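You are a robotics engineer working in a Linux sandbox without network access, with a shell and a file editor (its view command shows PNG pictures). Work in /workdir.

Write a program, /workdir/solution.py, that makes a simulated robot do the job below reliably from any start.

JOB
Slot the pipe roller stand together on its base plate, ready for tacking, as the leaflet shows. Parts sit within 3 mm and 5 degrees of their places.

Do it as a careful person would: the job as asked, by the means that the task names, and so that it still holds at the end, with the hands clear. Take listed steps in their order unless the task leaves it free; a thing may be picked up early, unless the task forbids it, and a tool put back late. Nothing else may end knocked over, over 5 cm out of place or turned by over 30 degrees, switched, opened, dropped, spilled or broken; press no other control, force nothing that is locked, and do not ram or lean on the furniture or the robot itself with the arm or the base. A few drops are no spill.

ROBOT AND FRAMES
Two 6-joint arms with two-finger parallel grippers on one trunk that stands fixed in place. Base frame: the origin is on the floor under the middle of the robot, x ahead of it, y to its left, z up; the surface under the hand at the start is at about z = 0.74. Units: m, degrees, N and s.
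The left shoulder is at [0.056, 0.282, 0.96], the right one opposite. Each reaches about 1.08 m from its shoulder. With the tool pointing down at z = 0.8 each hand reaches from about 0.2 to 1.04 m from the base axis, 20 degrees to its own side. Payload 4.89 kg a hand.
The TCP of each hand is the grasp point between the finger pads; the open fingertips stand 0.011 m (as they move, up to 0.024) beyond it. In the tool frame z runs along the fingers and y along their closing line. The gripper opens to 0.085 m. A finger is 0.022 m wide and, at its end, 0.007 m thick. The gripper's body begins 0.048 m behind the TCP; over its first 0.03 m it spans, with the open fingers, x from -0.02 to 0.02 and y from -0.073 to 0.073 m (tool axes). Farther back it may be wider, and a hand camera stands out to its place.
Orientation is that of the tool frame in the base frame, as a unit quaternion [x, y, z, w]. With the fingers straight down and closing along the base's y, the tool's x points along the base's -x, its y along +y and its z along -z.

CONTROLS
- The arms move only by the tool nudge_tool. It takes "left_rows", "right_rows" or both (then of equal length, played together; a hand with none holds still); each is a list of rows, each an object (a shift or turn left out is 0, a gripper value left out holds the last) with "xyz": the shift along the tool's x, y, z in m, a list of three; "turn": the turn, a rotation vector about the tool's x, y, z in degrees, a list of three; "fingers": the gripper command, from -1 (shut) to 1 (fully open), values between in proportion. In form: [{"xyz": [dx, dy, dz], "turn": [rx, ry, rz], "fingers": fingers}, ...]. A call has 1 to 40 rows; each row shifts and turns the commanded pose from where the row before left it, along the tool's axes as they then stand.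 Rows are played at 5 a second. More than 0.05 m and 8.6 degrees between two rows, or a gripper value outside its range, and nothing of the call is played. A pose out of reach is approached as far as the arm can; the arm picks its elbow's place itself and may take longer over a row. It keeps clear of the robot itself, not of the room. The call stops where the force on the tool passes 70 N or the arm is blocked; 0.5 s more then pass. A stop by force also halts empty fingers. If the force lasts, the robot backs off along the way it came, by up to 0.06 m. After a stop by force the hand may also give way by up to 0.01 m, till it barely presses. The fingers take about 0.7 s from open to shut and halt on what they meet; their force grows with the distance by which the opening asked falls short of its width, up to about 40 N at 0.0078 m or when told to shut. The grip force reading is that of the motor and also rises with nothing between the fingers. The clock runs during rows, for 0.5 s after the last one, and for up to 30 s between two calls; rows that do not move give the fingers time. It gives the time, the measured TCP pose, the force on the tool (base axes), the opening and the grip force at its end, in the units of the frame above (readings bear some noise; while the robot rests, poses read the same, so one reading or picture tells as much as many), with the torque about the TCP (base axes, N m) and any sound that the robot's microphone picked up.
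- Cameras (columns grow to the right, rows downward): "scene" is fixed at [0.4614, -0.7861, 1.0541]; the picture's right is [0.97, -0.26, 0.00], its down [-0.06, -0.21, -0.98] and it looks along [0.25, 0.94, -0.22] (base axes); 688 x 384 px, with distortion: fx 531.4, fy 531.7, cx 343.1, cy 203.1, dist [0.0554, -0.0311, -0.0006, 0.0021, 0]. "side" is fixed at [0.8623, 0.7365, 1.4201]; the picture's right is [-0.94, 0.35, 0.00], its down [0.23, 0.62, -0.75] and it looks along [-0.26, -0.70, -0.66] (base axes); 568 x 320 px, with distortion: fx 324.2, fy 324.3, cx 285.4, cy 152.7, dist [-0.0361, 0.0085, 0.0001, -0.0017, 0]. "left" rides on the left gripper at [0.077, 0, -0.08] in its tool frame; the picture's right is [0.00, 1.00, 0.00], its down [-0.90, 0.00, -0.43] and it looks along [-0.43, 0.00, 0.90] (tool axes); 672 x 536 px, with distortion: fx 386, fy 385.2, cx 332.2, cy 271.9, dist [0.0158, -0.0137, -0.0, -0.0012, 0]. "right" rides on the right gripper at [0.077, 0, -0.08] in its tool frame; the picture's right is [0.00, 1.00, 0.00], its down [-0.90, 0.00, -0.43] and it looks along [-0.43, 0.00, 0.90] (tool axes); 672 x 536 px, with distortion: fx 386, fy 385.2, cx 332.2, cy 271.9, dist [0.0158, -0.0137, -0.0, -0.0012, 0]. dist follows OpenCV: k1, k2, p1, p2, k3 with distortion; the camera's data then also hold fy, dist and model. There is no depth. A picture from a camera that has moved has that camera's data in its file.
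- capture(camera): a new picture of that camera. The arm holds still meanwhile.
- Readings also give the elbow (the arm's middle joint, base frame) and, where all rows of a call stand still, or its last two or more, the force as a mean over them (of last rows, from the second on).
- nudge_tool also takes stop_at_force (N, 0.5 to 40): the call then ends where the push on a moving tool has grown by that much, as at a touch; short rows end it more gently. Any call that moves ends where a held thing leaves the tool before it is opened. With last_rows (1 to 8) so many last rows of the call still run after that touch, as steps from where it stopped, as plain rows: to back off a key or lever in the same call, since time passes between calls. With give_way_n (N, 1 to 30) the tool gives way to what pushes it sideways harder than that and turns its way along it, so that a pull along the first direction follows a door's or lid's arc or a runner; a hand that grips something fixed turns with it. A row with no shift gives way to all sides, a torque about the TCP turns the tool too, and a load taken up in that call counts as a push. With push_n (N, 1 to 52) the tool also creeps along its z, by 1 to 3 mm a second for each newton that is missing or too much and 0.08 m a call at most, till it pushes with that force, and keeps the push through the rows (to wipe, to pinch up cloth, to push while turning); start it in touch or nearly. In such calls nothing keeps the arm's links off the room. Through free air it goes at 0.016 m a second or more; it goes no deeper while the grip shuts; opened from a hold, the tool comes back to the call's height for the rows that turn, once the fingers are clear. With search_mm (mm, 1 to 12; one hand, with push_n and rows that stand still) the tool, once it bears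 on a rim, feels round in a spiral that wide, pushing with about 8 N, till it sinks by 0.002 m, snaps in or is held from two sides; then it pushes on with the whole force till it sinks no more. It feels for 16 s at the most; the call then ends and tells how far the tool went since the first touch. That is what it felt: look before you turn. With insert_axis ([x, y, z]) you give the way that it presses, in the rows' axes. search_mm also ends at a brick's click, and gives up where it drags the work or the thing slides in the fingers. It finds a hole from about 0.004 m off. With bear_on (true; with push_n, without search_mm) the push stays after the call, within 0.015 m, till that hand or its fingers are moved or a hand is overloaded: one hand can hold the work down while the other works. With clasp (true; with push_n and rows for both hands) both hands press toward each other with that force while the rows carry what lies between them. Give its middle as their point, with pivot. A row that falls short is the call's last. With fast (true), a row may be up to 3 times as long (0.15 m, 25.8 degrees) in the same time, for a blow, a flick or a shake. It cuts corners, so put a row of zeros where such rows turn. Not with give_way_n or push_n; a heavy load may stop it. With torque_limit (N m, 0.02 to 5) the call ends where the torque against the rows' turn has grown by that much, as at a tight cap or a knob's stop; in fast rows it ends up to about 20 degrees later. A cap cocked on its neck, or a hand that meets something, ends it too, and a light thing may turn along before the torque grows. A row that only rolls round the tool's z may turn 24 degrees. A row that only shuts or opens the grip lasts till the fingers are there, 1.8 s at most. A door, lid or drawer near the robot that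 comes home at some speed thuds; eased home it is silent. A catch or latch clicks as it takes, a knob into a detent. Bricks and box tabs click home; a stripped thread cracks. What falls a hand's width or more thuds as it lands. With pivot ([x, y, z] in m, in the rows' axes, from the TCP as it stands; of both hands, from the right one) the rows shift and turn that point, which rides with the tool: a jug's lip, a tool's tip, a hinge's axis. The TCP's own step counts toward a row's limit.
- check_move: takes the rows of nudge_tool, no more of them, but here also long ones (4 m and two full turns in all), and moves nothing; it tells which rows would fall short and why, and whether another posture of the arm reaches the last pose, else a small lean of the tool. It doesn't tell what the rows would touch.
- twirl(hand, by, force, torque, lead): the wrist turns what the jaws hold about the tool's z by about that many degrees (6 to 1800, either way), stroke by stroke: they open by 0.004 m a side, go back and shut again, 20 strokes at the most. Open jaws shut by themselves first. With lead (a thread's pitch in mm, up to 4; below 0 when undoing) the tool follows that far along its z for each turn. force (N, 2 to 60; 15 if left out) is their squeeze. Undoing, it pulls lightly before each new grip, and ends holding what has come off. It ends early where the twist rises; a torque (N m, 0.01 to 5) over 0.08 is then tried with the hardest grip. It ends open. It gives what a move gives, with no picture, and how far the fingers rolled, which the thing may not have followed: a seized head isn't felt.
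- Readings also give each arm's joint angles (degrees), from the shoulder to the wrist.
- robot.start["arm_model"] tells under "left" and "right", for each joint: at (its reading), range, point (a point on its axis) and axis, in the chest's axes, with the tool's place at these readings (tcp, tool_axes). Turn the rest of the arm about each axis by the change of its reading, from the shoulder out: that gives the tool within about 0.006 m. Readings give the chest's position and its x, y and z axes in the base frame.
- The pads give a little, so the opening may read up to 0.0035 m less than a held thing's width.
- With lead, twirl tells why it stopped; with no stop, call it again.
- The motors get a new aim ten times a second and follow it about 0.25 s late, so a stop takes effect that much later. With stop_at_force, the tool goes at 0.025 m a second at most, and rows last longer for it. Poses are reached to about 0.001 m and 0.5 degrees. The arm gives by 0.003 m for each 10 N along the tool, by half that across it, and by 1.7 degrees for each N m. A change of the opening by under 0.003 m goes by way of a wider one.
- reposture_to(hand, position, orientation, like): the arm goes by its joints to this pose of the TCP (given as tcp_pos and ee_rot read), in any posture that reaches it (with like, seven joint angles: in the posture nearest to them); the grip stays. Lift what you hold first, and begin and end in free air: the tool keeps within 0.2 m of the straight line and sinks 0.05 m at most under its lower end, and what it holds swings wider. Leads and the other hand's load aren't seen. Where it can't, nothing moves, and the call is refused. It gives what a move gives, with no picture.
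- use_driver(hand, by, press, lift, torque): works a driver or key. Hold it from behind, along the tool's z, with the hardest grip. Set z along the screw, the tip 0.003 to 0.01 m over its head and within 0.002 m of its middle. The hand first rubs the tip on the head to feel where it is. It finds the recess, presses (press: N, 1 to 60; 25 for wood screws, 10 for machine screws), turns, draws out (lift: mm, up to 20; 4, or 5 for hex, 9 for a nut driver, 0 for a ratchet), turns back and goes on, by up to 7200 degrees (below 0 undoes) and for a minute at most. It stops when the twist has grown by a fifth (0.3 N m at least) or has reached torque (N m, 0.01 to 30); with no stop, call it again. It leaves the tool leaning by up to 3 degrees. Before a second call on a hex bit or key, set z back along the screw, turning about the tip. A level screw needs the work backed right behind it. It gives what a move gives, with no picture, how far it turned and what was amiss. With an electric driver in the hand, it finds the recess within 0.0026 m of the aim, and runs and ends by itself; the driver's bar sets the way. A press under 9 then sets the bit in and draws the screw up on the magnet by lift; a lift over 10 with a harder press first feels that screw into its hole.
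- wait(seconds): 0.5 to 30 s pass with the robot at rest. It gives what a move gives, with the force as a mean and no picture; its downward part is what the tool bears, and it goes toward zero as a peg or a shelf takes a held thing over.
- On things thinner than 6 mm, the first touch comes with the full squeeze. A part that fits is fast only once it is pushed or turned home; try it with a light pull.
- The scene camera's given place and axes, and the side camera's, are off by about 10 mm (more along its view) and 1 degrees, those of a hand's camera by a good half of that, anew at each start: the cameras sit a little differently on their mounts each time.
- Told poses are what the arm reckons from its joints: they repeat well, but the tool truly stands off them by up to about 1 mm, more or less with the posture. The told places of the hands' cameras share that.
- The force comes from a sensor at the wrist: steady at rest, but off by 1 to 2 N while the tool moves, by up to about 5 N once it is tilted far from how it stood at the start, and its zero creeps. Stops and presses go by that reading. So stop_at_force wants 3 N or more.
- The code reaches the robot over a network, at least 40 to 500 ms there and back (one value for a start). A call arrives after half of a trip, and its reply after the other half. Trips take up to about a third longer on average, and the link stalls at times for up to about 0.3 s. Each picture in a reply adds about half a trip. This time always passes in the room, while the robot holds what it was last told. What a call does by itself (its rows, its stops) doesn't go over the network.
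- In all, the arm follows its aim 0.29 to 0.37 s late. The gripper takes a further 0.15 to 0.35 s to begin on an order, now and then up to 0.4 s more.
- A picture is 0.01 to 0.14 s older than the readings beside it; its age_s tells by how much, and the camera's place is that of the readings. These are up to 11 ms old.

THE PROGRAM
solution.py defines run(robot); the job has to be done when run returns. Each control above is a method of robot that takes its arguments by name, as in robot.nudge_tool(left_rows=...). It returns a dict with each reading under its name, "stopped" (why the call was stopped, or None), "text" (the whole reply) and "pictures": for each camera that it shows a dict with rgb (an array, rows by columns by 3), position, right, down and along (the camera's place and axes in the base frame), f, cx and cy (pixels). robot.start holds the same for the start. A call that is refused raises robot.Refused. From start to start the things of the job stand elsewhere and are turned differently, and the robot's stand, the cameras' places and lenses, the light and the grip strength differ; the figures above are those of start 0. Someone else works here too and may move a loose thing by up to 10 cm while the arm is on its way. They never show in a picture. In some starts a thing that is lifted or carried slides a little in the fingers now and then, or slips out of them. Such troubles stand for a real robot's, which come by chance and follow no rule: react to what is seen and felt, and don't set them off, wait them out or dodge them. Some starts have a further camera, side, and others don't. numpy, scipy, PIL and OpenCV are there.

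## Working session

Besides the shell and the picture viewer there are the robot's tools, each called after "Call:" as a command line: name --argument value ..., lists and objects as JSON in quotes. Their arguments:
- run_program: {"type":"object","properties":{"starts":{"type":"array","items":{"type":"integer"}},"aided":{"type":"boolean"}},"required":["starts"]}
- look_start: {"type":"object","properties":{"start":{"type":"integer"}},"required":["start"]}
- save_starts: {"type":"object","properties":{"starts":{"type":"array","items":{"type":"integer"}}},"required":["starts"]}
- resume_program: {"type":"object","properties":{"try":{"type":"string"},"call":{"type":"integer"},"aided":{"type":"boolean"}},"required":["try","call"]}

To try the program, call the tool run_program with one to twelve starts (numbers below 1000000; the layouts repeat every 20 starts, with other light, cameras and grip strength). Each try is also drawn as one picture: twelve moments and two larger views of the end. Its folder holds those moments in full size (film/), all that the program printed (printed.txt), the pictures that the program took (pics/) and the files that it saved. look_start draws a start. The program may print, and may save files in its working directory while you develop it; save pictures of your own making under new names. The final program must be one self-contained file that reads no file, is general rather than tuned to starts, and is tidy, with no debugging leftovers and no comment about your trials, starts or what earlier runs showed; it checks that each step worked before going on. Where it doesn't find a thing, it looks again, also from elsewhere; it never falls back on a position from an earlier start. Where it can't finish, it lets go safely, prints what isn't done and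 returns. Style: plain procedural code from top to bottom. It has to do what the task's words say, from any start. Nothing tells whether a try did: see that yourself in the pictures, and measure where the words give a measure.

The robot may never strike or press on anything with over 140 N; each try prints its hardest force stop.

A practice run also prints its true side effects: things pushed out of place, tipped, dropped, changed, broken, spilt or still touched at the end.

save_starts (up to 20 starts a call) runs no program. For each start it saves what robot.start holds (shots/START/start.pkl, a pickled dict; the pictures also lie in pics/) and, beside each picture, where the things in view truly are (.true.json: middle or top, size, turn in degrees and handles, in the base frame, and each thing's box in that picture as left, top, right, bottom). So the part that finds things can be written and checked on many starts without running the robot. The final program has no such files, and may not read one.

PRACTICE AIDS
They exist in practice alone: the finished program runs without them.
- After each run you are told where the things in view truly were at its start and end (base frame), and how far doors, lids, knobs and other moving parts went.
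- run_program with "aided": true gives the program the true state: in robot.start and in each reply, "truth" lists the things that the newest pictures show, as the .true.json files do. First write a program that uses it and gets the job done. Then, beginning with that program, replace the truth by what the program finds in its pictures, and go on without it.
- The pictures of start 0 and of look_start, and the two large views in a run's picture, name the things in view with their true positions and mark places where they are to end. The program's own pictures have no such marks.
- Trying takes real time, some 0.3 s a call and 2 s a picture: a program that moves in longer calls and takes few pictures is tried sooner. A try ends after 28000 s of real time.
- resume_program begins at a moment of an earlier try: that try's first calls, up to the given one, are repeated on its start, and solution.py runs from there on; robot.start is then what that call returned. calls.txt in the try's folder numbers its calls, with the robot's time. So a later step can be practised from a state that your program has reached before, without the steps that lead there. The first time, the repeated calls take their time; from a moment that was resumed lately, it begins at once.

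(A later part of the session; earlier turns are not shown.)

```bash
cd /workdir; cat dev/p4_find.py
```

```text
# ---------------------------------------------------------------- finding things

GRID = np.array([2.5, 2.5, 4]) * MM
MAP_X, MAP_Y = 0.22 + GRID[0] * np.arange(384), -0.72 + GRID[1] * np.arange(576)

# How far a thing may lie from where it is expected: standing as it should, or lying anyhow.
STANDING = {"plate": spread(6, 6, 0.7, 0.15, 0.15, 3), "nut": spread(6, 6, 0.7, 1, 1, 30),
            "cheek": spread(6, 6, 0.2, 1, 0.2, 3), "web": spread(6, 6, 0.2, 1, 0.2, 3),
            "roller": spread(6, 6, 0.4, 0, 0.5, 3), "handle": spread(6, 6, 0.4, 1.5, 0.5, 3)}
ANYHOW = spread(2, 2, 2, 8, 8, 8)
# How a nut can rest: in a hole, upright, tipped, on its side, upside down. Its lean, and its hexagon's middle (mm).
NUT_RESTS = ((0, 5.5), (0, 9.5), (46, 10.6), (90, 9.5), (180, 5.5))
NUT_MIDDLE = pose(z=5.5 * MM)
HOLDERS = {"cheek": "rack", "web": "rack", "roller": "board", "handle": "board"}


def viewpoint(hand, point, distance, yaw=0, pitch=0, roll=0):
    """The tool pose from which the hand's camera has a point in the part of its picture that the fingers leave free."""
    turn = pose(yaw=yaw, pitch=pitch, roll=roll) @ DOWN
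    aimed = apply(turn @ cell["mount"][hand], np.array([0, -0.15, 1]) * distance)
    return within_reach(hand, pose(*(point - aimed)) @ turn)


def look_over_table(variant):
    """Pictures of the whole table from high above; each variant takes them from other places."""
    views = []
    for hand, side in zip(HANDS, (1, -1)):
        y, yaw, height = ((0.22, 0, 0.38), (0.1, -40, 0.33), (0.36, 35, 0.33))[variant % 3]
        for x, pitch in ((0.48, 0), (0.64, -8), (0.78, -20)):
            T = pose(x, side * (y + 0.04) - 0.04, cell["table"] + height, pitch=pitch) @ pose(yaw=side * yaw) @ DOWN
            travel(hand, within_reach(hand, T))
            views.append(look(hand))
    return views


def edge_map(views, xs, ys, zs):
    """The edges that the views show on the levels of a grid, as a spectrum, and the grid's corner."""
    fields = [cv2.GaussianBlur(view["field"] * view["free"][..., None], (0, 0), 1.8) for view in views]
    levels = []
    for z in zs:
        ground = np.stack(np.broadcast_arrays(xs[:, None], ys, z), -1)
        total, seen = 0, 0
        for view, field in zip(views, fields):
            pixels = project(view, ground)
            ahead = unit(np.gradient(pixels, axis=0)) @ [1, -1j]
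            total, seen = total - lookup(field, pixels) @ [1, 1j] * ahead ** 2, seen + lookup(view["free"], pixels)
        levels.append(total / np.maximum(seen, 1))
    return fftn(np.dstack(levels).astype(np.complex64)), np.array([xs[0], ys[0], zs[0]])


def scan(edges, kind, rest, turns, count):
    """Shifts and turns a thing, from the pose it rests in, all over an edge map. Returns its likeliest poses."""
    spectrum, corner = edges
    points, tangents = edges_from([0, 0, 20], kind, rest)
    best, which = -1, 0
    for turn in turns:
        T = pose(yaw=turn) @ rest
        cells = -np.round(apply(T, points) / GRID).astype(int) % spectrum.shape
        kernel = np.zeros(spectrum.shape, np.complex64)
        kernel[tuple(cells.T)] = (tangents @ T[:2, :3].T @ [1, 1j]) ** 2
        scores = ifftn(spectrum * fftn(kernel)).real / np.abs(kernel).sum()
        best, which = np.maximum(scores, best), np.where(scores > best, turn, which)
    poses = []
    for _ in range(count):
        i, j, k = np.unravel_index(best.argmax(), best.shape)
        poses.append(pose(*(corner + GRID * [i, j, k]), which[i, j, k]) @ rest)
        best[max(i - 6, 0):i + 7, max(j - 6, 0):j + 7] = -1
    return poses


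def best_view(views, kind, T):
    """The view that shows most of a thing."""
    return max(views, key=lambda view: len(visible_edges(view, kind, T)[0])
               / np.linalg.norm(view["camera"][:3, 3] - T[:3, 3]) ** 0.5)


def find_flat(views, kind, top):
    """Finds the plate, the rack or the board by its outline. Returns the pose and the share of its edges found."""
    span, fits = np.arange(-16, 16.1, 2), []
    for T in scan(edge_map(views, MAP_X, MAP_Y, [cell["table"] + top]), kind, np.eye(4), range(-90, 90, 2), 6):
        if all(gap(T, U)[0] > 0.1 for other, U in scenery() if other in ("plate", "rack", "board") and other != kind):
            fits.append(locate(best_view(views, kind, T), kind, T, shifts(x=span, y=span, rz=(-2, -1, 0, 1, 2)),
                               spread(10, 10, 4, 0.7, 0.7, 3), scenery(*of_kind(kind)), 2))
    return best_of(fits)


def note(kind, T):
    cell["things"].append({"kind": kind, "pose": T})


def forget(things):
    cell["things"] = [thing for thing in cell["things"] if not any(thing is other for other in things)]


def plate_pose():
    return of_kind("plate")[0]["pose"]


def leaflet_pose():
    return of_kind("leaflet")[0]["pose"]


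def on_plate(part):
    return (np.abs(apply(inv(plate_pose()), part["pose"][:3, 3])[:2]) < SHAPES["plate"][0]["high"][:2]).all()


def set_pose(thing, T):
    """Notes where a thing is; the parts that sit on the plate go with it."""
    thing["pose"] = T
    for part in cell["things"]:
        if "seat" in part:
            part["pose"] = plate_pose() @ part["seat"]


def find_base(kind, views):
    """Finds the plate, the rack or the board, from elsewhere if these views don't show it."""
    top = {"plate": 8, "rack": 10, "board": 12}[kind] * MM
    for variant in range(1, 5):
        T, share = find_flat(views, kind, top)
        if share > (0.6 if kind == "plate" else 0.45):
            break
        views = look_over_table(variant)
    else:
        return False
    T = pose(*T[:2, 3], cell["table"] + top, yaw_of(T))
    if of_kind(kind):
        before = of_kind(kind)[0]
        set_pose(before, min((T, T @ pose(yaw=180)), key=lambda U: gap(U, before["pose"])[1]))
    else:
        note(kind, T)
    return True


def find_leaflet(views):
    """Finds the leaflet, which the hands have to keep clear of."""
    places = pose(z=cell["table"]) @ shifts(x=np.arange(650, 1200, 7), y=np.arange(-400, 500, 14),
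                                            rz=np.arange(-116, -63, 2))
    points, tangents = edges_from([0, -0.3, 0.5], "leaflet", np.eye(4))
    scores = sum(match(view, points[::7], tangents[::7], places, 3) for view in views)
    T, share, _ = refine(views, "leaflet", places[scores.argmax()], spread(15, 15, 0.3, 0.1, 0.1, 3), (),
                         (8, 6, 4, 3, 2, 2))
    forget(of_kind("leaflet"))
    note("leaflet", T)
    return share


def calibrate(hand):
    """Finds how the camera truly sits on the hand, from several views of the plate."""
    plate, told, sightings = of_kind("plate")[0], cell["mount"][hand], []
    span, loose = np.arange(-16, 16.1, 2), spread(10, 10, 10, 2, 2, 3)
    for angles in ((0, 0, 0), (0, 20, 0), (-60, 0, 15), (-120, 0, 0), (0, -15, 0), (60, 0, -15), (120, 0, 0)):
        travel(hand, viewpoint(hand, plate_pose()[:3, 3], 0.26, *angles))
        view = look(hand)
        steps = shifts(x=span, y=span, z=(-8, -4, 0, 4, 8), rz=(-2, -1, 0, 1, 2))
        T = locate(view, "plate", plate_pose(), steps, loose, scenery(plate))[0]
        T, share, _ = refine([view], "plate", T, loose, scenery(plate), (3, 2, 1.5, 1, 1, 1))
        if share < 0.6:
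            continue
        sightings.append((view["tool"], inv(view["camera"]) @ T))
        level = pose(*T[:2, 3], cell["table"] + 8 * MM, yaw_of(T))

        def misfit(v):
            mount, place = told @ from_vector(v[:6]), level @ from_vector(v[6:])
            errors = [to_vector(inv(at) @ place @ inv(seen) @ inv(mount)) / spread(0.3, 0.3, 0.3, 0.1, 0.1, 0.1)
                      for at, seen in sightings]
            return np.r_[np.ravel(errors), v / np.r_[spread(6, 6, 6, 0.7, 0.7, 0.7), spread(50, 50, 1, 0.1, 0.1, 20)]]

        v = least_squares(misfit, np.zeros(12), x_scale=MM).x
        cell["mount"][hand] = told @ from_vector(v[:6])
        set_pose(plate, level @ from_vector(v[6:]))
    cell["calibrated"][hand] = len(sightings) >= 5 and np.abs(misfit(v)).max() < 6
    if not cell["calibrated"][hand]:
        cell["mount"][hand] = told
    return cell["calibrated"][hand]


def nearer_hand(point):
    return HANDS[bool(point[1] < 0)]


def find_in_holder(kind, variant):
    """Finds the parts of a kind that stand in the rack or on the board."""
    name = HOLDERS[kind]
    holder = of_kind(name)[0]
    hand = nearer_hand(holder["pose"][:3, 3])
    yaw, pitch = ((0, -18), (35, -12), (-35, -5))[variant % 3]
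    travel(hand, viewpoint(hand, holder["pose"][:3, 3] + [0, 0, 0.02], 0.29, yaw, pitch))
    view = look(hand)
    span = np.arange(-16, 16.1, 2)
    T, share = locate(view, name, holder["pose"], shifts(x=span, y=span, rz=(-2, -1, 0, 1, 2)),
                      spread(8, 8, 0.1, 0.05, 0.05, 3), scenery(holder))
    if share > 0.4:
        holder["pose"] = T
    span = np.arange(-100, 100.1, 1.5)
    if name == "rack":
        layouts = [shifts(x=np.arange(-18, 18.1, 1.5), y=span, z=[6.5], rz=(-1, 0, 1))]
    else:
        layouts = [shifts(x=span, y=span, z=[25 if kind == "roller" else 0], rz=[turn]) for turn in (0, 90)]
    poses, scores = holder["pose"] @ np.vstack(layouts), []
    for layout in layouts:
        middle = holder["pose"] @ pose(z=layout[0, 2, 3], yaw=yaw_of(layout[0]))
        points, tangents = edges_from(view["camera"][:3, 3], kind, middle, [(name, holder["pose"])])
        sparse = slice(None, None, len(points) // 120 + 1)
        scores.append(match(view, points[sparse], tangents[sparse], holder["pose"] @ layout, 1.2))
    scores, span = np.concatenate(scores), np.arange(-2, 2.1, 1)
    for _ in range(8):
        for other, U in scenery():
            if other in PARTS and other != "nut":
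                scores[np.linalg.norm(poses[:, :2, 3] - U[:2, 3], axis=1) < 0.027] = -1
        if len(of_kind(kind)) >= len(PARTS[kind]["seats"]):
            break
        best = poses[scores.argmax()]
        T, share = locate(view, kind, best, shifts(x=span, y=span, rz=span), STANDING[kind], scenery(), 1)
        scores[np.linalg.norm(poses[:, :2, 3] - best[:2, 3], axis=1) < 0.008] = -1
        if share > (0.68 if name == "rack" else 0.55):
            note(kind, T)


def ground_under(points):
    """The height of whatever a small thing would stand on at a point, or at each of a stack."""
    tops = [T[2, 3] * (np.abs(apply(inv(T), points)[..., :2]) < SHAPES[kind][0]["high"][:2]).all(-1)
            for kind, T in scenery() if kind in ("plate", "rack", "board")]
    return np.maximum(np.max(tops, axis=0), cell["table"])


def point_under(view, pixel, z):
    """The point at a height that a pixel shows."""
    fx, fy, cx, cy = view["lens"][:4]
    ray = cv2.undistortPoints(np.float32([[pixel]]), np.array([[fx, 0, cx], [0, fy, cy], [0, 0, 1]]),
                              np.array(view["lens"][4:], float))[0, 0]
    eye, ray = view["camera"][:3, 3], view["camera"][:3, :3] @ np.r_[ray, 1]
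    return eye + ray * (z - eye[2]) / min(ray[2], -0.05)


def red_spots(view, kind):
    """The middles of the spots in a view that have the size and colour of a nut or a roller and are no known thing."""
    image, free, eye = view["image"], view["free"] > 0, view["camera"][:3, 3]
    grey, redness = image.mean(2), np.log((image[..., 0] + 8) / (image[..., 1] + 8))
    table = free & (view["level"] > np.median(view["level"][free]))
    redness -= np.median(redness[table])
    glint = grey > np.maximum(1.35 * cv2.medianBlur(grey.astype(np.uint8), 41), np.median(grey[table]))
    size, masks = 55 * MM, [redness > 0.5]
    if kind == "nut":
        size, masks = 22 * MM, [redness > 0.2, redness > 0.32, redness > 0.45, glint | (redness > 0.2)]
    spots = []
    for mask in masks:
        mask = cv2.morphologyEx((mask & free).astype(np.uint8), cv2.MORPH_OPEN, np.ones((2, 2)))
        for left, top, width, height, area in cv2.connectedComponentsWithStats(mask)[2][1:]:
            pixel = left + width / 2 - 1, top + height / 2 - 1
            spot = point_under(view, pixel, cell["table"] + 0.37 * size)
            spot = point_under(view, pixel, ground_under(spot) + 0.37 * size)
            scale = (spot - eye) @ view["camera"][:3, 2] / view["lens"][0] / size
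            if (area * scale ** 2 > (0.145 if kind == "nut" else 0.3) and 0.55 < max(width, height) * scale < 1.9
                    and MAP_X[0] < spot[0] < MAP_X[-1] and MAP_Y[0] < spot[1] < MAP_Y[-1]
                    and not hidden(eye, spot[None], scenery())[0]
                    and all(np.linalg.norm(spot - other) > 0.006 for other in spots)):
                spots.append(spot)
    return spots


def fit_nut(views, spot):
    """Fits a nut that lies about here, in whichever way. Returns its pose and the share of edges found."""
    grounds = {ground_under(T[:3, 3] + spot) for T in shifts(x=(-9, 0, 9), y=(-9, 0, 9))}
    span, guesses = np.arange(-7.5, 7.6, 1.5), []
    for ground in (pose(*spot[:2], z) for z in grounds):
        steps = ground @ shifts(x=span, y=span, rz=(-7, 0, 7))
        for lean, height in NUT_RESTS:
            for yaw in range(0, 360 if lean % 180 else 60, 20):
                rest, scores = pose(z=height * MM, yaw=yaw, roll=lean) @ inv(NUT_MIDDLE), np.zeros(len(steps))
                for view in views:
                    points, tangents = visible_edges(view, "nut", ground @ rest, scenery())
                    if len(points) > 40:
                        scores += match(view, points[::2], tangents[::2], steps @ rest, 1.2)
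                guesses.append((scores.max(), steps[scores.argmax()] @ rest))
    guesses.sort(key=lambda guess: -guess[0])
    fits = [refine(views, "nut", T, ANYHOW, scenery(), (2.5, 2, 1.5, 1, 1, 1))[:2] for _, T in guesses[:10]]
    T, share = best_of(fits)
    level = min((z + spigot for z in grounds for spigot in (0, 4 * MM)), key=lambda z: abs(z - T[2, 3]))
    if lean_of(T) < 8 and abs(level - T[2, 3]) < 2 * MM:
        T = pose(*T[:2, 3], level, yaw_of(T))
    return T, share


def look_around(spot, distance, yaws):
    """Close pictures of a spot from several sides."""
    hand, views = nearer_hand(spot), []
    for yaw in yaws:
        travel(hand, viewpoint(hand, spot, distance, yaw))
        views.append(look(hand))
    return views


def is_new(kind, T):
    return all(gap(T, other["pose"])[0] > 0.012 for other in of_kind(kind))


def inspect_nut(spot):
    """Looks closely at what may be a nut. Notes it, and tells so, if both its shape and its colour agree."""
    views = look_around(spot, 0.22, (-55, 55))
    T, share = fit_nut(views, spot)
    middle = (T @ NUT_MIDDLE)[:2, 3]
    coppery = sum(any(np.linalg.norm(red[:2] - middle) < 5 * MM for red in red_spots(view, "nut")) for view in views)
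    found = share + 0.1 * coppery > 0.78 and is_new("nut", T)
    if found:
        note("nut", T)
    return found


def find_nuts(views):
    """Inspects the spots in these views that look most like nuts, until all nuts are known."""
    fits, span = [], np.arange(-4.5, 4.6, 1.5)
    for view in views:
        for spot in red_spots(view, "nut"):
            T = pose(*spot[:2], ground_under(spot) + 4 * MM)
            fits.append(locate(view, "nut", T, shifts(x=span, y=span, rz=np.arange(-24, 31, 6)),
                               STANDING["nut"], scenery(), 2))
    done = [nut["pose"] for nut in of_kind("nut")]
    for T, share in sorted(fits, key=lambda fit: -fit[1]):
        if share > 0.4 and len(of_kind("nut")) < len(NUT_HOLES) and all(gap(T, U)[0] > 0.016 for U in done):
            inspect_nut(T[:3, 3])
            done.append(T)


def unexplained(view):
    """The view without the edges of the known things in its edge field."""
    known = np.zeros_like(view["field"])
    for thing in cell["things"]:
        points, tangents = visible_edges(view, thing["kind"], thing["pose"], scenery(thing))
        if len(points):
            T, half = thing["pose"], (3 if thing["kind"] not in PARTS else 1) * MM * tangents
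            for a, b in zip(project(view, apply(T, points - half)), project(view, apply(T, points + half))):
                dx, dy = unit(b - a).tolist()
                cv2.line(known, a.round().astype(int), b.round().astype(int), (dy * dy - dx * dx, -2 * dx * dy), 5)
    return dict(view, field=view["field"] * ((unit(view["field"]) * known).sum(2, keepdims=True) < 0.6))


def novelty(views, kind, T):
    """How much of a part's outline the edge fields show, if it lies at T. What other things would hide counts less."""
    found, count = 0, 0
    for view in views:
        points, tangents = visible_edges(view, kind, T, scenery())
        found += len(points) * match(view, points, tangents, T[None])[0] if len(points) else 0
        count += (len(points) + len(edges_from(view["camera"][:3, 3], kind, T)[0]) / 2) / 1.5
    return found / count


def sunk(kind, T):
    """How far a part at T reaches into the ground under it."""
    points = apply(T, edges_from([0, 0, -20], kind, T)[0])
    return np.max(ground_under(points) - points[:, 2])


def rests_of(kind):
    """The ways a fallen part can lie, from flat to steep, each with its lowest point at height 0."""
    angles = [(pitch, roll) for pitch in range(-33, 34, 11) for roll in range(0, 136, 15)
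              if roll == 0 or kind != "roller"]
    angles.sort(key=lambda angle: abs(angle[0]) + min(abs(angle[1] - 90), angle[1] + 20) / 2)
    rests = [pose(pitch=pitch, roll=roll) for pitch, roll in angles]
    return [raised(T, sunk(kind, T) - cell["table"]) for T in rests]


def fit_fallen(views, kind, T, grounded=False):
    """Fits a part that lies about as at T, or on the ground under that. Returns its pose and a score."""
    upward = np.abs(T[2, :3])
    doubt = spread(*(5 - 4.6 * upward), *(1.2 + 7 * upward)) if grounded else spread(5, 5, 5, 8, 8, 8)
    doubt[3] *= kind != "roller"
    T, share, _ = refine(views, kind, raised(T, grounded * sunk(kind, T)), doubt, scenery(), (5, 4, 3, 2, 1.5, 1, 1))
    T = raised(T, max(sunk(kind, T) - MM, 0))
    possible = is_new(kind, T) and apply(inv(leaflet_pose()), T[:3, 3])[1] < 0
    return T, possible * (0.7 * novelty(views, kind, T) + 0.3 * share + 0.03 * grounded)


def inspect_fallen(kind, spot):
    """Looks closely for a part that lies about here, in whichever way. Notes it, and tells so, if it is there."""
    views = [unexplained(view) for view in look_around(np.r_[spot, cell["table"] + 0.02], 0.29, (-100, 0, 100))]
    span, fits = np.arange(-48, 48), []
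    edges = edge_map(views, spot[0] + GRID[0] * span, spot[1] + GRID[1] * span, cell["table"] + GRID[2] * np.r_[-2:22])
    for rest in rests_of(kind):
        fits += [fit_fallen(views, kind, T, grounded)
                 for T in scan(edges, kind, rest, range(0, 360, 5), 3) for grounded in (False, True)]
        fits = [best_of(fits), fit_fallen(views, kind, best_of(fits)[0])]
        if best_of(fits)[1] > 0.56:
            break
    T, score = best_of(fits)
    if score > 0.48:
        note(kind, T)
    return score > 0.48


def find_fallen(kind, views):
    """Looks for a part where these views show something like it, and where a part was last lost."""
    if kind == "roller":
        places = [(pose(*spot), 1) for view in views for spot in red_spots(view, kind)]
    else:
        views = [unexplained(view) for view in views]
        edges = edge_map(views, MAP_X, MAP_Y, cell["table"] + GRID[2] * np.r_[-2:8])
        places = [fit_fallen(views, kind, T, True)
                  for rest in (rests_of(kind)[0], np.eye(4)) for T in scan(edges, kind, rest, range(0, 360, 5), 10)]
    done = []
    for T, _ in sorted(places + [(cell["lost"], 0.4)], key=lambda place: -place[1]):
        spot = (T @ pose(z=0.02))[:2, 3]
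        if len(done) < 3 and all(np.linalg.norm(spot - other) > 0.06 for other in done):
            if inspect_fallen(kind, spot):
                return
            done.append(spot)


def survey():
    """Finds the plate, the leaflet and the holders, sets up both hand cameras and finds the parts."""
    views = look_over_table(0)
    if not find_base("plate", views):
        return False
    find_leaflet(views)
    for hand in HANDS:
        if not (calibrate(hand) or find_base("plate", look_over_table(1)) and calibrate(hand)):
            return False
    for view in views:
        place_camera(view)
    find_leaflet(views)
    if not (find_base("board", views) and find_base("rack", views)):
        return False
    for kind in HOLDERS:
        find_in_holder(kind, 0)
    find_nuts(views)
    cell["lost"] = cell["home"] = of_kind("rack")[0]["pose"]
    return True


def find_again(kind, variant):
    """Looks over the table once more for the plate and for the parts of a kind that are missing."""
    views = look_over_table(variant)
    find_base("plate", views)
    if kind == "nut":
        find_nuts(views)
    elif find_base(HOLDERS[kind], views):
        forget([part for part in of_kind(kind) if not on_plate(part)])
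        find_in_holder(kind, variant)
        if len(of_kind(kind)) < len(PARTS[kind]["seats"]):
            find_fallen(kind, views)
```

```bash
cd /workdir; cat dev/p5_plan.py
```

```text
# ---------------------------------------------------------------- choosing grips

# In the leaflet's order. seats: on the plate. symmetry: the yaw after which a part looks the same.
# width, approach, release: openings of the fingers. tips: their height on the part.
# clear: the height over its seat at which the part touches nothing. engaged: that under which its seat guides it.
# All in mm and degrees.
PARTS = {
    "nut": {"seats": [(x, y, 0, 90) for x, y in NUT_HOLES], "symmetry": 60,
            "width": 19, "approach": 29, "release": 28, "tips": 1.5, "clear": 12, "engaged": 2},
    "cheek": {"seats": [(0, -28, 0, 0), (0, 28, 0, 0)], "symmetry": 180,
              "width": 5, "approach": 22, "release": 16, "tips": 18, "clear": 15, "engaged": 4},
    "web": {"seats": [(0, 0, 0, 90), (-80, 0, 0, 90), (80, 0, 0, 90)], "symmetry": 180,
            "width": 5, "approach": 22, "release": 16, "tips": 16, "clear": 50, "engaged": 4},
    "roller": {"seats": [(-48, 0, 55, 90), (48, 0, 55, 90)], "symmetry": 180,
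               "width": 50, "approach": 66, "release": 58, "tips": -9, "clear": 45, "engaged": 6},
    "handle": {"seats": [(-122, 0, 0, 90), (122, 0, 0, 90)], "symmetry": 180,
               "width": 10, "approach": 28, "release": 22, "tips": 37, "clear": 15, "engaged": 4},
}
HOVER = 0.07


def seats_of(kind):
    return [pose(x * MM, y * MM, z * MM, yaw) for x, y, z, yaw in PARTS[kind]["seats"]]


def grip_at(frame, width, depth):
    """The tool pose against a frame's z whose fingertips, closed to this width, are that deep past its origin (mm)."""
    return frame @ pose(z=tip_depth(width * MM) - depth * MM) @ DOWN


def family(kind, grips, **sizes):
    """Grips, given as tool poses in the part's frame with how awkward each is, that share the fingers' openings."""
    return dict(PARTS[kind], grips=np.array([T for T, _ in grips]), costs=np.array([cost for _, cost in grips]), **sizes)


def usual_grips(kind, tilts=range(-40, 41, 10)):
    """The grips by which a part can be put into its seat."""
    sizes, grips = PARTS[kind], []
    level = {"roller": 0, "handle": 55}.get(kind, 28)
    for tilt, roll, short in product(tilts, (-12, 0, 12) if kind in ("roller", "handle") else (0,),
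                                     {"nut": (0,), "roller": (0, 5)}.get(kind, (0, 6, 12))):
        if kind == "nut":
            slope = np.sin(np.radians(tilt))
            frame, depth = pose(-8 * MM * slope, 0, (sizes["tips"] + 11 * abs(slope)) * MM, pitch=tilt), 0
        else:
            frame, depth = pose(z=level * MM, pitch=tilt) @ pose(roll=roll), level - sizes["tips"] - short
        grips.append((grip_at(frame, sizes["width"], depth), (tilt / 20) ** 2 + abs(roll) / 8 + short))
    return family(kind, grips)


def makeshift_grips():
    """The families of grips on a nut that lies anyhow: across its sides from all round, and on its two ends."""
    across, ends = [], []
    for side, depth in product((-4, 0, 4), (-1.5, 0, 2, 4, 6)):
        cost = max(4 - depth, 0) ** 2 / 5 + abs(side) / 4
        for tilt in range(-180, 180, 9):
            if depth + 5.5 * abs(np.cos(np.radians(tilt))) >= 3:
                across.append((grip_at(NUT_MIDDLE @ pose(pitch=tilt) @ pose(x=side * MM), 19, depth), cost))
        for spin in (0, 180):
            ends.append((grip_at(pose(z=3.5 * MM, roll=90) @ pose(x=side * MM, yaw=spin), 15, depth - 2), cost + 8))
    return [family("nut", across, symmetry=30), family("nut", ends, symmetry=15, width=15, approach=23, release=23)]


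def axle_grips():
    """The grips on the two ends of a roller's axle."""
    grips = [(grip_at(pose(yaw=90, pitch=tilt), 75, 8), (tilt / 20) ** 2) for tilt in range(-40, 41, 10)]
    return family("roller", grips, width=75, approach=85, release=85)


def edge_grips(kind):
    """The grips on a part that lies flat, across its edges or on a leg, which leave its top free for the other hand."""
    side, level, width, spin, bite = {"cheek": (48, 30.5, 75, 0, 1.5), "web": (32, 22, 44, 0, 1.5),
                                      "handle": (24, 18, 10, 90, 4)}[kind]
    grips = []
    for x, flip, roll, extra in product((-side, side), (0, 180), range(-16, 17, 8), (-1, -0.5, 0, 2, 5)):
        frame = pose(x * MM, 0, level * MM, roll=-90) @ pose(yaw=spin + flip, roll=roll)
        depth = bite + extra + width / 2 * abs(np.sin(np.radians(roll)))
        grips.append((grip_at(frame, width, depth), abs(roll) / 4 + max(-3 * extra, 0) - extra / 3))
    return family(kind, grips, width=width, approach=width + 10, release=width + 10)


def clearance(points, things):
    """For each row of points, how near it comes to the table or to one of the things."""
    nearest = np.minimum(points[..., 2] - cell["table"], 0.02)
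    for kind, T in things:
        for solid in SHAPES[kind]:
            if "raster" not in solid:
                continue
            if "distance" not in solid:
                outside = 1 - np.pad(solid["raster"], 100)
                solid["distance"] = cv2.distanceTransform(outside, cv2.DIST_L2, 5) * MM / 4
            local = apply(inv(T @ solid["frame"]), points)
            near = ((local > solid["low"] - 0.02) & (local < solid["high"] + 0.02)).all(-1)
            local = local[near]
            column, row = np.round((local[:, :2] - solid["low"][:2]) * 4 / MM + 100).astype(int).T
            above = np.maximum(0, np.maximum(local[:, 2] - solid["high"][2], solid["low"][2] - local[:, 2]))
            nearest[near] = np.minimum(nearest[near], np.hypot(solid["distance"][row, column], above))
    return nearest.min(-1)


def backed(T, distance):
    """A tool pose drawn back: upward, or along the fingers if one of them is under the other."""
    return raised(T, distance) if abs(T[2, 1]) < 0.22 else T @ pose(z=-distance)


def access(hand, grips, places, width, opening, obstacles):
    """The cost of bringing the open hand to each of the grips on a part at each of the places."""
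    tools = (places[None] @ grips[:, None]).reshape(-1, 4, 4)
    obstacles = [(kind, T) for kind, T in obstacles if gap(T, places[0])[0] < (0.25 if kind in PARTS else 0.45)]
    outside = hand_points(opening * MM) + [0, 0, tip_depth(width * MM) - tip_depth(opening * MM)]
    cost, from_above = np.full(len(tools), np.inf), np.flatnonzero(tools[:, 2, 2] < -0.57)
    for first in range(0, len(from_above), 200):
        some = from_above[first:first + 200]
        T = tools[some]
        room = solve_arm(hand, np.r_[T, [backed(U, HOVER) for U in T]])[1].reshape(2, -1).min(0)
        some, T, room = some[room > 8], T[room > 8], room[room > 8]
        space = clearance(outside @ T[:, :3, :3].transpose(0, 2, 1) + T[:, None, :3, 3], obstacles) / MM
        cost[some] = (np.where(space > 0.8, np.maximum(6 - space, 0) ** 2 / 10, np.inf)
                      + (np.maximum(45 - room, 0) / 18) ** 2 + 0.2 * T[:, 0, 0] + 2 * (1 + T[:, 2, 2]))
    return cost.reshape(len(grips), len(places))


def routes(part, grips, targets, hands=HANDS):
    """For each target, a stack of poses in the plate's frame, the best way to take the part to one of them."""
    turns, obstacles = shifts(rz=range(0, 360, grips["symmetry"])), scenery(part)
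    best = [dict(grips, cost=np.inf) for _ in targets]
    for hand in hands:
        here = access(hand, grips["grips"], part["pose"] @ turns, grips["width"], grips["approach"], obstacles)
        usable = np.flatnonzero(np.isfinite(here).any(1))
        for route, places in zip(best, targets if len(usable) else ()):
            there = access(hand, grips["grips"][usable], plate_pose() @ places, grips["width"], grips["release"],
                           obstacles) + [lean_of(place) / 6 for place in places]
            cost = here[usable].min(1) + grips["costs"][usable] + there.min(1)
            g = cost.argmin()
            if cost[g] < route["cost"]:
                route.update(cost=cost[g], hand=hand, grip=grips["grips"][usable[g]],
                             turn=turns[here[usable[g]].argmin()], place=places[there[g].argmin()])
    return best


def loose_parts(kind):
    return [part for part in of_kind(kind) if "seat" not in part]


def next_transfer(parts, grips, hands=HANDS):
    """The part to take to a seat next and its route, chosen so that the other parts keep a seat in reach."""
    kind = parts[0]["kind"]
    seats, turns = seats_of(kind), shifts(rz=range(0, 360, PARTS[kind]["symmetry"]))
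    cost, table = np.full((len(parts), len(seats)), 99.0), {}
    for i, part in enumerate(parts):
        others = [inv(plate_pose()) @ other["pose"] for other in of_kind(kind) if other is not part]
        free = [j for j, seat in enumerate(seats) if all(gap(seat, T)[0] > 0.025 for T in others)]
        for j, route in zip(free, routes(part, grips, [seats[j] @ turns for j in free], hands)):
            cost[i, j], table[i, j] = min(route["cost"], 99), route
    pairs = [pair for pair in zip(*linear_sum_assignment(cost)) if cost[pair] < 99]
    if pairs:
        i, j = min(pairs, key=lambda pair: cost[pair])
        return parts[i], dict(table[i, j], way="seat")


def next_detour(nuts):
    """A nut that is tipped or hard to get at, and a route that sets it down on the plate, as upright as can be."""
    for nut, x, grips in product(nuts, (0, -80, 80), makeshift_grips()):
        places = np.array([pose(x * MM, 0, 12 * MM, yaw, lean) @ inv(NUT_MIDDLE)
                           for yaw in range(0, 360, 45) for lean in (0, -15, 15, -46, 46, -90, 90, -110, 110)])
        if all(gap(plate_pose() @ places[0], T)[0] > 0.04 for kind, T in scenery(nut) if kind == "nut"):
            route = routes(nut, grips, [places])[0]
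            if np.isfinite(route["cost"]):
                return nut, dict(route, way="detour")


def next_handover(parts):
    """A part that lies flat, and a route that holds it up, at a slant, in front of the other hand."""
    for part in parts:
        options = [routes(part, edge_grips(part["kind"]),
                          [inv(plate_pose()) @ pose(0.55, 0, cell["table"] + 0.25, yaw, roll=45)[None]], [hand])[0]
                   for hand, yaw in zip(HANDS, (0, 180))]
        route = min(options, key=lambda option: option["cost"])
        if np.isfinite(route["cost"]):
            return part, dict(route, way="handover")


def next_step(kind):
    """The part of a kind to move next, those lying on the plate first, and its route. None if none can be got at."""
    for parts in ([part for part in loose_parts(kind) if on_plate(part)], loose_parts(kind)):
        handy = [part for part in parts if kind != "nut" or lean_of(part["pose"]) < 8]
        step = handy and next_transfer(handy, usual_grips(kind))
        if parts and not step:
            step = (next_detour(parts) if kind == "nut" else
                    next_transfer(parts, axle_grips()) if kind == "roller" else next_handover(parts))
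        if step:
            return step
```

```bash
cd /workdir; cat dev/p6_job.py; cat dev/hook_log.py dev/hook_drop.py
```

```text
# ---------------------------------------------------------------- the job

# How far a part may have slid in the fingers.
HELD = {"nut": spread(3, 0.3, 3, 0.5, 5, 1), "cheek": spread(4, 0.3, 4, 0.2, 4, 0.2),
        "web": spread(4, 0.3, 4, 0.2, 4, 0.2), "roller": spread(4, 0.5, 4, 0, 4, 0.5),
        "handle": spread(4, 1.5, 4, 2, 4, 0.5)}
# The share of a thing's edges that a picture has to show.
SEEN = {"plate": 0.55, "nut": 0.55, "cheek": 0.45, "web": 0.45, "roller": 0.45, "handle": 0.42}


def sight(view, thing):
    """Fits a thing that is about where it was last seen, and tells whether it is there."""
    kind, span = thing["kind"], np.arange(-6, 6.1, 1.2)
    turns = np.arange(-24, 31, 6) if kind == "nut" else np.arange(-3, 3.1, 0.75)
    steps, doubt = shifts(x=span, y=span, rz=turns), STANDING[kind]
    if lean_of(thing["pose"]) > 8:
        steps, doubt = shifts(x=span / 2, y=span / 2, z=span / 2), ANYHOW / 4
    elif kind in ("cheek", "web"):  # seen edge-on, they show little of where they stand along their length
        steps, doubt = shifts(y=span, rz=turns), doubt * [0.05, 1, 1, 1, 1, 1]
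    T, share = locate(view, kind, thing["pose"], steps, doubt, scenery(thing))
    if share > SEEN[kind]:
        set_pose(thing, T)
    return share > SEEN[kind]


def sight_held(view, kind, held):
    """The pose in the tool frame of a part that may have slid in the fingers from where it was gripped."""
    expected = view["tool"] @ held
    steps = shifts(x=np.arange(-8, 8.1, 1), z=np.arange(-12, 7.1, 1), ry=np.arange(-10, 10.1, 1))
    slid, slid_share = locate(view, kind, expected, steps, HELD[kind])
    T, share = locate(view, kind, expected, shifts(x=np.arange(-2, 2.1, 0.5)), HELD[kind] * [0.4, 1, 0.03, 1, 0.05, 1])
    distance, angle = gap(T, slid)
    if slid_share > share + (0.02 if distance > 2.2 * MM or angle > 2 else 0.09):
        T, share = slid, slid_share
    return inv(view["tool"]) @ T if share > SEEN[kind] else held


def holds(route):
    return -3 < opening_of(route["hand"]) / MM - route["width"] < 3.5


def let_go(route):
    set_fingers(route["hand"], route["release"] * MM)
    move(route["hand"], backed(cell["aim"][route["hand"]], HOVER), step=0.02)


def grasp(part, route):
    """Closes the fingers on a part, and tells whether they have it; if not, the hand backs off."""
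    hand, grip = route["hand"], route["turn"] @ route["grip"]
    set_fingers(hand, route["approach"] * MM)
    if travel(hand, backed(part["pose"] @ grip, HOVER)) or not sight(look(hand), part):
        return False
    route["origin"] = part["pose"] @ grip
    move(hand, backed(route["origin"], 0.04))
    if any(not move(hand, route["origin"], step=0.004, stop_at_force=7) for _ in range(2)):
        set_fingers(hand, 0)
        if holds(route):
            return True
    let_go(dict(route, release=route["approach"]))
    return False


def pick(part, route):
    """Takes hold of a part and lifts it, and tells whether it is in the fingers."""
    if not grasp(part, route):
        return False
    move(route["hand"], raised(cell["aim"][route["hand"]], HOVER), step=0.012)
    return holds(route)


def carry(part, route, target):
    """Takes the held part to where the tool is at the target, and tells whether it is still in the fingers."""
    stopped = travel(route["hand"], target)
    part["pose"] = tool(route["hand"]) @ inv(route["grip"])
    return holds(route) and not stopped


def hand_over(part, route):
    """Holds a part up for the other hand to take by a usual grip. Returns the route of the hand that then has it."""
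    giver, kind = route["hand"], part["kind"]
    if not carry(part, route, plate_pose() @ route["place"] @ route["grip"]):
        return route
    span = np.arange(-4, 4.1, 2)
    part["pose"], share = locate(look(giver), kind, part["pose"],
                                 shifts(span, span, span, range(-16, 17, 4), (-3, 0, 3), range(-8, 9, 4)), 2 * ANYHOW)
    cell["parked"][giver] = True
    step = share > SEEN[kind] and next_transfer([part], usual_grips(kind, (0,)), [other_hand(giver)])
    if step and grasp(*step):
        set_fingers(giver, route["release"] * MM)
        move(giver, cell["aim"][giver] @ pose(z=-HOVER), step=0.02)
        route = dict(step[1], origin=cell["home"] @ step[1]["grip"])
    cell["parked"][giver] = False
    return route


def lower(hand, goal):
    """Goes gently down until it touches, at most a little past the goal. Returns how far it stays above that."""
    move(hand, raised(goal, -3 * MM), step=0.0015, stop_at_force=8)
    return tool(hand)[2, 3] - goal[2, 3]


def feel_home(hand, width):
    """Presses the held part down and lets the tool feel round for the opening."""
    downward = tool(hand)[:3, :3].T @ [0, 0, -1]
    play(hand, [{"xyz": [0, 0, 0]}] * 2, cell["aim"][hand], push_n=15, search_mm=width, insert_axis=downward.tolist())


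def set_down(part, route, goal):
    """Takes the held part to where the tool is at the goal, and lets go once it rests."""
    hand = route["hand"]
    carry(part, route, raised(goal, HOVER))
    if holds(route):
        move(hand, raised(goal, 0.03))
        if lower(hand, goal) > 4 * MM and route["way"] == "seat" and part["kind"] in HOLDERS:
            feel_home(hand, 4)
        part["pose"] = goal @ inv(route["grip"])
        let_go(route)


def place(part, route):
    """Lowers the held part into its seat and lets go once it is down. Tells whether it did."""
    hand, kind, plate, clear = route["hand"], part["kind"], of_kind("plate")[0], route["clear"] * MM
    for attempt in range(3):
        if not holds(route):
            return False
        if not carry(part, route, raised(plate_pose() @ route["place"] @ route["grip"], 0.085)):
            continue
        for _ in range(2):
            view = look(hand)
            held = sight_held(view, kind, inv(route["grip"]))
            part["pose"] = view["tool"] @ held
            if not sight(view, plate):
                find_base("plate", look_over_table(attempt))
                break
            goal = plate_pose() @ route["place"] @ inv(held)
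            move(hand, raised(goal, clear))
            if not holds(route):
                return False
        else:
            unslid = (plate_pose() @ route["place"] @ route["grip"])[2, 3]
            if lower(hand, at_height(goal, min(goal[2, 3], unslid))) > 1.5 * MM and holds(route):
                feel_home(hand, 2.5 + attempt / 2)
            if holds(route) and tool(hand)[2, 3] < max(goal[2, 3], unslid) + route["engaged"] * MM:
                let_go(route)
                part["pose"] = plate_pose() @ route["place"]
                return True
            move(hand, at_height(cell["aim"][hand], goal[2, 3] + clear + 0.01), step=0.01)
    return False


def review(hand, part):
    """Looks from two sides at a part that was just put in, and marks it as seated if it is. Tells whether it's there."""
    kind, plate, seat = part["kind"], of_kind("plate")[0], inv(plate_pose()) @ part["pose"]
    views, span = [], np.arange(-6, 6.1, 1.2)
    for yaw in (-45, 45):
        travel(hand, viewpoint(hand, part["pose"][:3, 3] + [0, 0, 0.01], 0.26, yaw, -22))
        view = look(hand)
        T, share = locate(view, "plate", plate_pose(), shifts(x=span, y=span, rz=(-2, -1, 0, 1, 2)),
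                          spread(6, 6, 1, 0.3, 0.3, 3), scenery(plate))
        if share > SEEN["plate"]:
            view["camera"] = plate_pose() @ inv(T) @ view["camera"]
            views.append(view)
    doubt = spread(3, 3, 3, 0 if kind == "roller" else 4, 4, 8)
    fits = [refine(views, kind, raised(part["pose"], z * MM), doubt, scenery(part), (3, 2, 1.5, 1, 1, 1))[:2]
            for z in (0, 3.5, 7)]
    part["pose"], share = best_of(fits)
    distance, angle = gap(part["pose"], plate_pose() @ seat)
    if share > SEEN[kind] and distance < 2.5 * MM and angle < 4:
        part["seat"] = inv(plate_pose()) @ part["pose"]
    return share > SEEN[kind]


def advance(kind):
    """Moves one loose part of a kind to its seat, or a nut to a better place. Tells whether that went as planned."""
    step = next_step(kind)
    if not step:
        forget(loose_parts(kind))
        return False
    part, route = step
    if lean_of(part["pose"]) < 8 and not on_plate(part):
        cell["home"] = part["pose"]
    if pick(part, route):
        if route["way"] == "handover":
            route = hand_over(part, route)
        if route["way"] == "detour":
            set_down(part, route, plate_pose() @ route["place"] @ route["grip"])
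            forget([part])
            return inspect_nut((plate_pose() @ route["place"] @ NUT_MIDDLE)[:3, 3])
        if route["way"] == "seat" and place(part, route) and review(route["hand"], part):
            return True
        if holds(route):
            set_down(part, route, route["origin"])
    cell["lost"] = part["pose"]
    forget([part])
    return False


def missing(kind):
    return len(PARTS[kind]["seats"]) - len(of_kind(kind)) + len(loose_parts(kind))


def fit_all(kind):
    """Seats all parts of a kind, looking for them again whenever a step fails. Tells whether they are all in."""
    setbacks = 0
    for _ in range(missing(kind) + 10):
        if missing(kind) and not advance(kind):
            setbacks += 1
            find_again(kind, setbacks)
    return not missing(kind)


def run(robot):
    begin(robot)
    if survey():
        for kind in PARTS:
            if not fit_all(kind):
                break
    for hand in HANDS:
        park(hand)
    for kind in PARTS:
        if missing(kind):
            print(f"Not done: {missing(kind)} of the {kind}s not seated")


# ================= development hooks
import pickle as _pk, time as _tm, traceback as _tb
np.set_printoptions(precision=2, suppress=True, linewidth=220)
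_L = {'f': None, 'views': [], 'truth': None, 'n': 0}
def _log(*a):
    if _L['f'] is None: _L['f'] = open('log.txt', 'w')
    print('%6.1f' % cell.get('reading', {}).get('t', 0), *a, file=_L['f'], flush=True)
def _v(T): return to_vector(T) / spread(1, 1, 1, 1, 1, 1)
class _Proxy:
    def __init__(s, r): s.r = r; s.start = r.start; s.Refused = r.Refused
    def __getattr__(s, n):
        f = getattr(s.r, n)
        def g(**k):
            r = f(**k); _L['n'] += 1
            if 'truth' in r and r['truth'] and n == 'capture': _L['truth'] = r['truth']
            if n == 'nudge_tool':
                h = 'left' if 'left_rows' in k else 'right'
                o = {a: b for a, b in k.items() if 'rows' not in a and a != 'insert_axis'}
                if o or r['stopped'] or 'fingers' in k[h + '_rows'][0]:
                    _log('  #%d' % _L['n'], h, o, 'p', np.array(r[h + '_tcp_pos']) * 1000, 'F', r[h + '_force'], 'w', r[h + '_gripper_width'], (r['stopped'] or '').replace('the force on the tool changed by as much as was asked','TOUCH').split(';')[0][:110])
                    if 'search_mm' in k or 'push_n' in k: _log('     ', [l for l in r['text'].split('\n') if not l.startswith(('left','right','chest','t:'))])
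            elif n != 'capture': _log('  #%d' % _L['n'], n, k, r.get('stopped'))
            return r
        return g
def _wrap(name, show):
    f = globals()[name]
    def g(*a, **k):
        t = _tm.process_time(); r = f(*a, **k); s = show(r, *a, **k)
        if s is not None: _log(name, s, '[%.1fs]' % (_tm.process_time() - t))
        return r
    globals()[name] = g
def _look(r, hand):
    _L['views'].append({'hand': hand, 'tool': r['tool'], 'opening': r['opening'], 'mount': cell['mount'][hand], 'calibrated': cell['calibrated'][hand], 'lens': r['lens'],
                        'things': [dict(t) for t in cell['things']], 'truth': _L['truth'], 'call': _L['n'], 'fits': []})
    r['index'] = len(_L['views']) - 1
    cv2.imwrite('v%03d.png' % r['index'], _L['rgb'][..., ::-1])
    _L['views'][-1]['t'] = cell['reading']['t']
_mv = make_view
def make_view(hand, picture, T, opening):
    _L['rgb'] = picture['rgb']; return _mv(hand, picture, T, opening)
def _locate(r, view, kind, T, *a, **k):
    if 'index' in view: _L['views'][view['index']]['fits'].append((kind, T, r[0], r[1]))
    return 'v%s %s d=%s share %.2f' % (view.get('index'), kind, _v(inv(T) @ r[0]), r[1])
_wrap('look', _look); _wrap('locate', _locate)
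_wrap('calibrate', lambda r, h: '%s %s mount %s plate %s' % (h, r, _v(inv(_L['m0'][h]) @ cell['mount'][h]), _v(plate_pose())))
def _route(r, *a):
    if not r: return 'none'
    p, q = r
    return '%s %s at %s lean %.0f -> %s lean %.0f %s cost %.1f tool lean %.0f/%.0f grip %s w%s' % (q['way'], p['kind'], p['pose'][:3, 3] * 1000, lean_of(p['pose']), q['place'][:2, 3] * 1000, lean_of(q['place']), q['hand'], q['cost'],
        180 - lean_of(p['pose'] @ q['turn'] @ q['grip']), 180 - lean_of(q['place'] @ q['grip']), _v(q['grip']).round(), q['width'])
_wrap('next_step', _route); _wrap('next_transfer', lambda r, p, g, h=None: _route(r) if h else None)
for _n in ('grasp', 'pick', 'place', 'advance', 'inspect_nut'): _wrap(_n, lambda r, *a: '==> %s' % bool(r))
_wrap('hand_over', lambda r, *a: '==> %s' % r['way'])
_wrap('inspect_fallen', lambda r, k, s: '%s v%d spot %s ==> %s %s best %.2f truth %s' % (k, len(_L['views']) - 3, s * 1000, r, (_v(cell['things'][-1]['pose']), lean_of(cell['things'][-1]['pose'])) if r else '', _L.pop('best', 0),
      [(t['centre'], t['yaw'], t['tilt']) for t in (_L['truth'] or []) if k in t['name']]))
def _ff(r, views, *a):
    if len(views) == 3: _L['best'] = max(_L.get('best', 0), r[1])
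    elif r[1] > .3: return ((r[0][:3, 3] * 1000).round().tolist(), round(r[1], 2))
_wrap('fit_fallen', _ff)
_wrap('set_down', lambda r, *a: 'done')
def _tr(T, kind):
    c = [t for t in (_L['truth'] or []) if kind in t['name'] and np.linalg.norm(np.array(t['centre'][:2]) - T[:2, 3]) < 0.02]
    return [(t['centre'], t['yaw'], t['tilt']) for t in c]
_wrap('fit_nut', lambda r, v, s: 'v%d %s yaw %.0f lean %.0f share %.2f truth %s' % (v[0]['index'], (r[0] @ NUT_MIDDLE)[:3, 3] * 1000, yaw_of(r[0]), lean_of(r[0]), r[1], _tr(r[0], 'nut')))
_rv, _rf = review, refine
def refine(*a, **k):
    r = _rf(*a, **k); _L.setdefault('shares', []).append(round(r[1], 2)); return r
def review(hand, part):
    before = part['pose']; r = _rv(hand, part)
    _log('review ==>', r, 'seated' if 'seat' in part else 'NOT SEATED', part['kind'], _v(inv(before) @ part['pose']), _L['shares'][-3:], _tr(before, part['kind']))
    return r
_wrap('find_flat', lambda r, v, k, t: '%s %s %.2f' % (k, None if r[0] is None else _v(r[0]), r[1]))
_wrap('find_leaflet', lambda r, v: '%s %.2f' % (_v(of_kind('leaflet')[0]['pose']), r))
_wrap('find_nuts', lambda r, v: '%s' % [(t['pose'][:3, 3] * 1000).round().tolist() for t in of_kind('nut')])
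_wrap('find_in_holder', lambda r, k, v: '%s %s' % (k, [_v(t['pose'])[[0, 1, 2, 5]].round(1).tolist() for t in of_kind(k)]))
_begin = begin
def begin(robot):
    _begin(robot); _L['m0'] = dict(cell['mount'])
_run = run
def run(robot):
    t = _tm.time()
    try: _run(_Proxy(robot))
    except Exception:
        _log(_tb.format_exc()); print(_tb.format_exc()[-600:])
    finally:
        _pk.dump({'views': _L['views'], 'things': cell.get('things'), 'mount': cell.get('mount')}, open('views.pkl', 'wb'))
        print('t=%.0f real=%.0f views=%d' % (cell['reading']['t'], _tm.time() - t, len(_L['views'])))

# ================= practice harness: lets parts go on the way, to exercise the recovery
_drops = {'cheek': 1, 'web': 1, 'roller': 1, 'handle': 1}
_pick = pick
def pick(part, route):
    kind, hand = part['kind'], route['hand']
    if not _drops.get(kind) or on_plate(part) or lean_of(part["pose"])>8: return _pick(part, route)
    rng = _L.setdefault('rng', np.random.default_rng(int(abs(cell['mount']['left'][0, 3]) * 1e9)))
    _drops[kind] -= 1
    if not grasp(part, route): return False
    if rng.random() < 0.35:
        move(hand, raised(cell['aim'][hand], rng.uniform(0.03, 0.07)), step=0.012)
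    else:
        move(hand, raised(cell['aim'][hand], HOVER), step=0.012)
        A, B = at_height(cell['aim'][hand], cell['table'] + 0.17), at_height(plate_pose() @ route['place'] @ route['grip'], cell['table'] + 0.17)
        cross(hand, A @ from_vector(to_vector(inv(A) @ B) * rng.uniform(0, 1)))
    _log('HARNESS lets go of', kind, 'at', tool(hand)[:3, 3] * 1000)
    set_fingers(hand, (route['width'] + 8) * MM); set_fingers(hand, 0)
    part['pose'] = tool(hand) @ inv(route['grip'])
    return False
_fit_all = fit_all
def fit_all(kind):
    if kind != 'nut':
        for _ in range(missing(kind) + 5):
            if missing(kind) and not advance(kind):
                _L['sb'] = _L.get('sb', 0) + 1
                find_again(kind, _L['sb'])
        _log('FIT_ALL', kind, 'missing', missing(kind))
    return True
```

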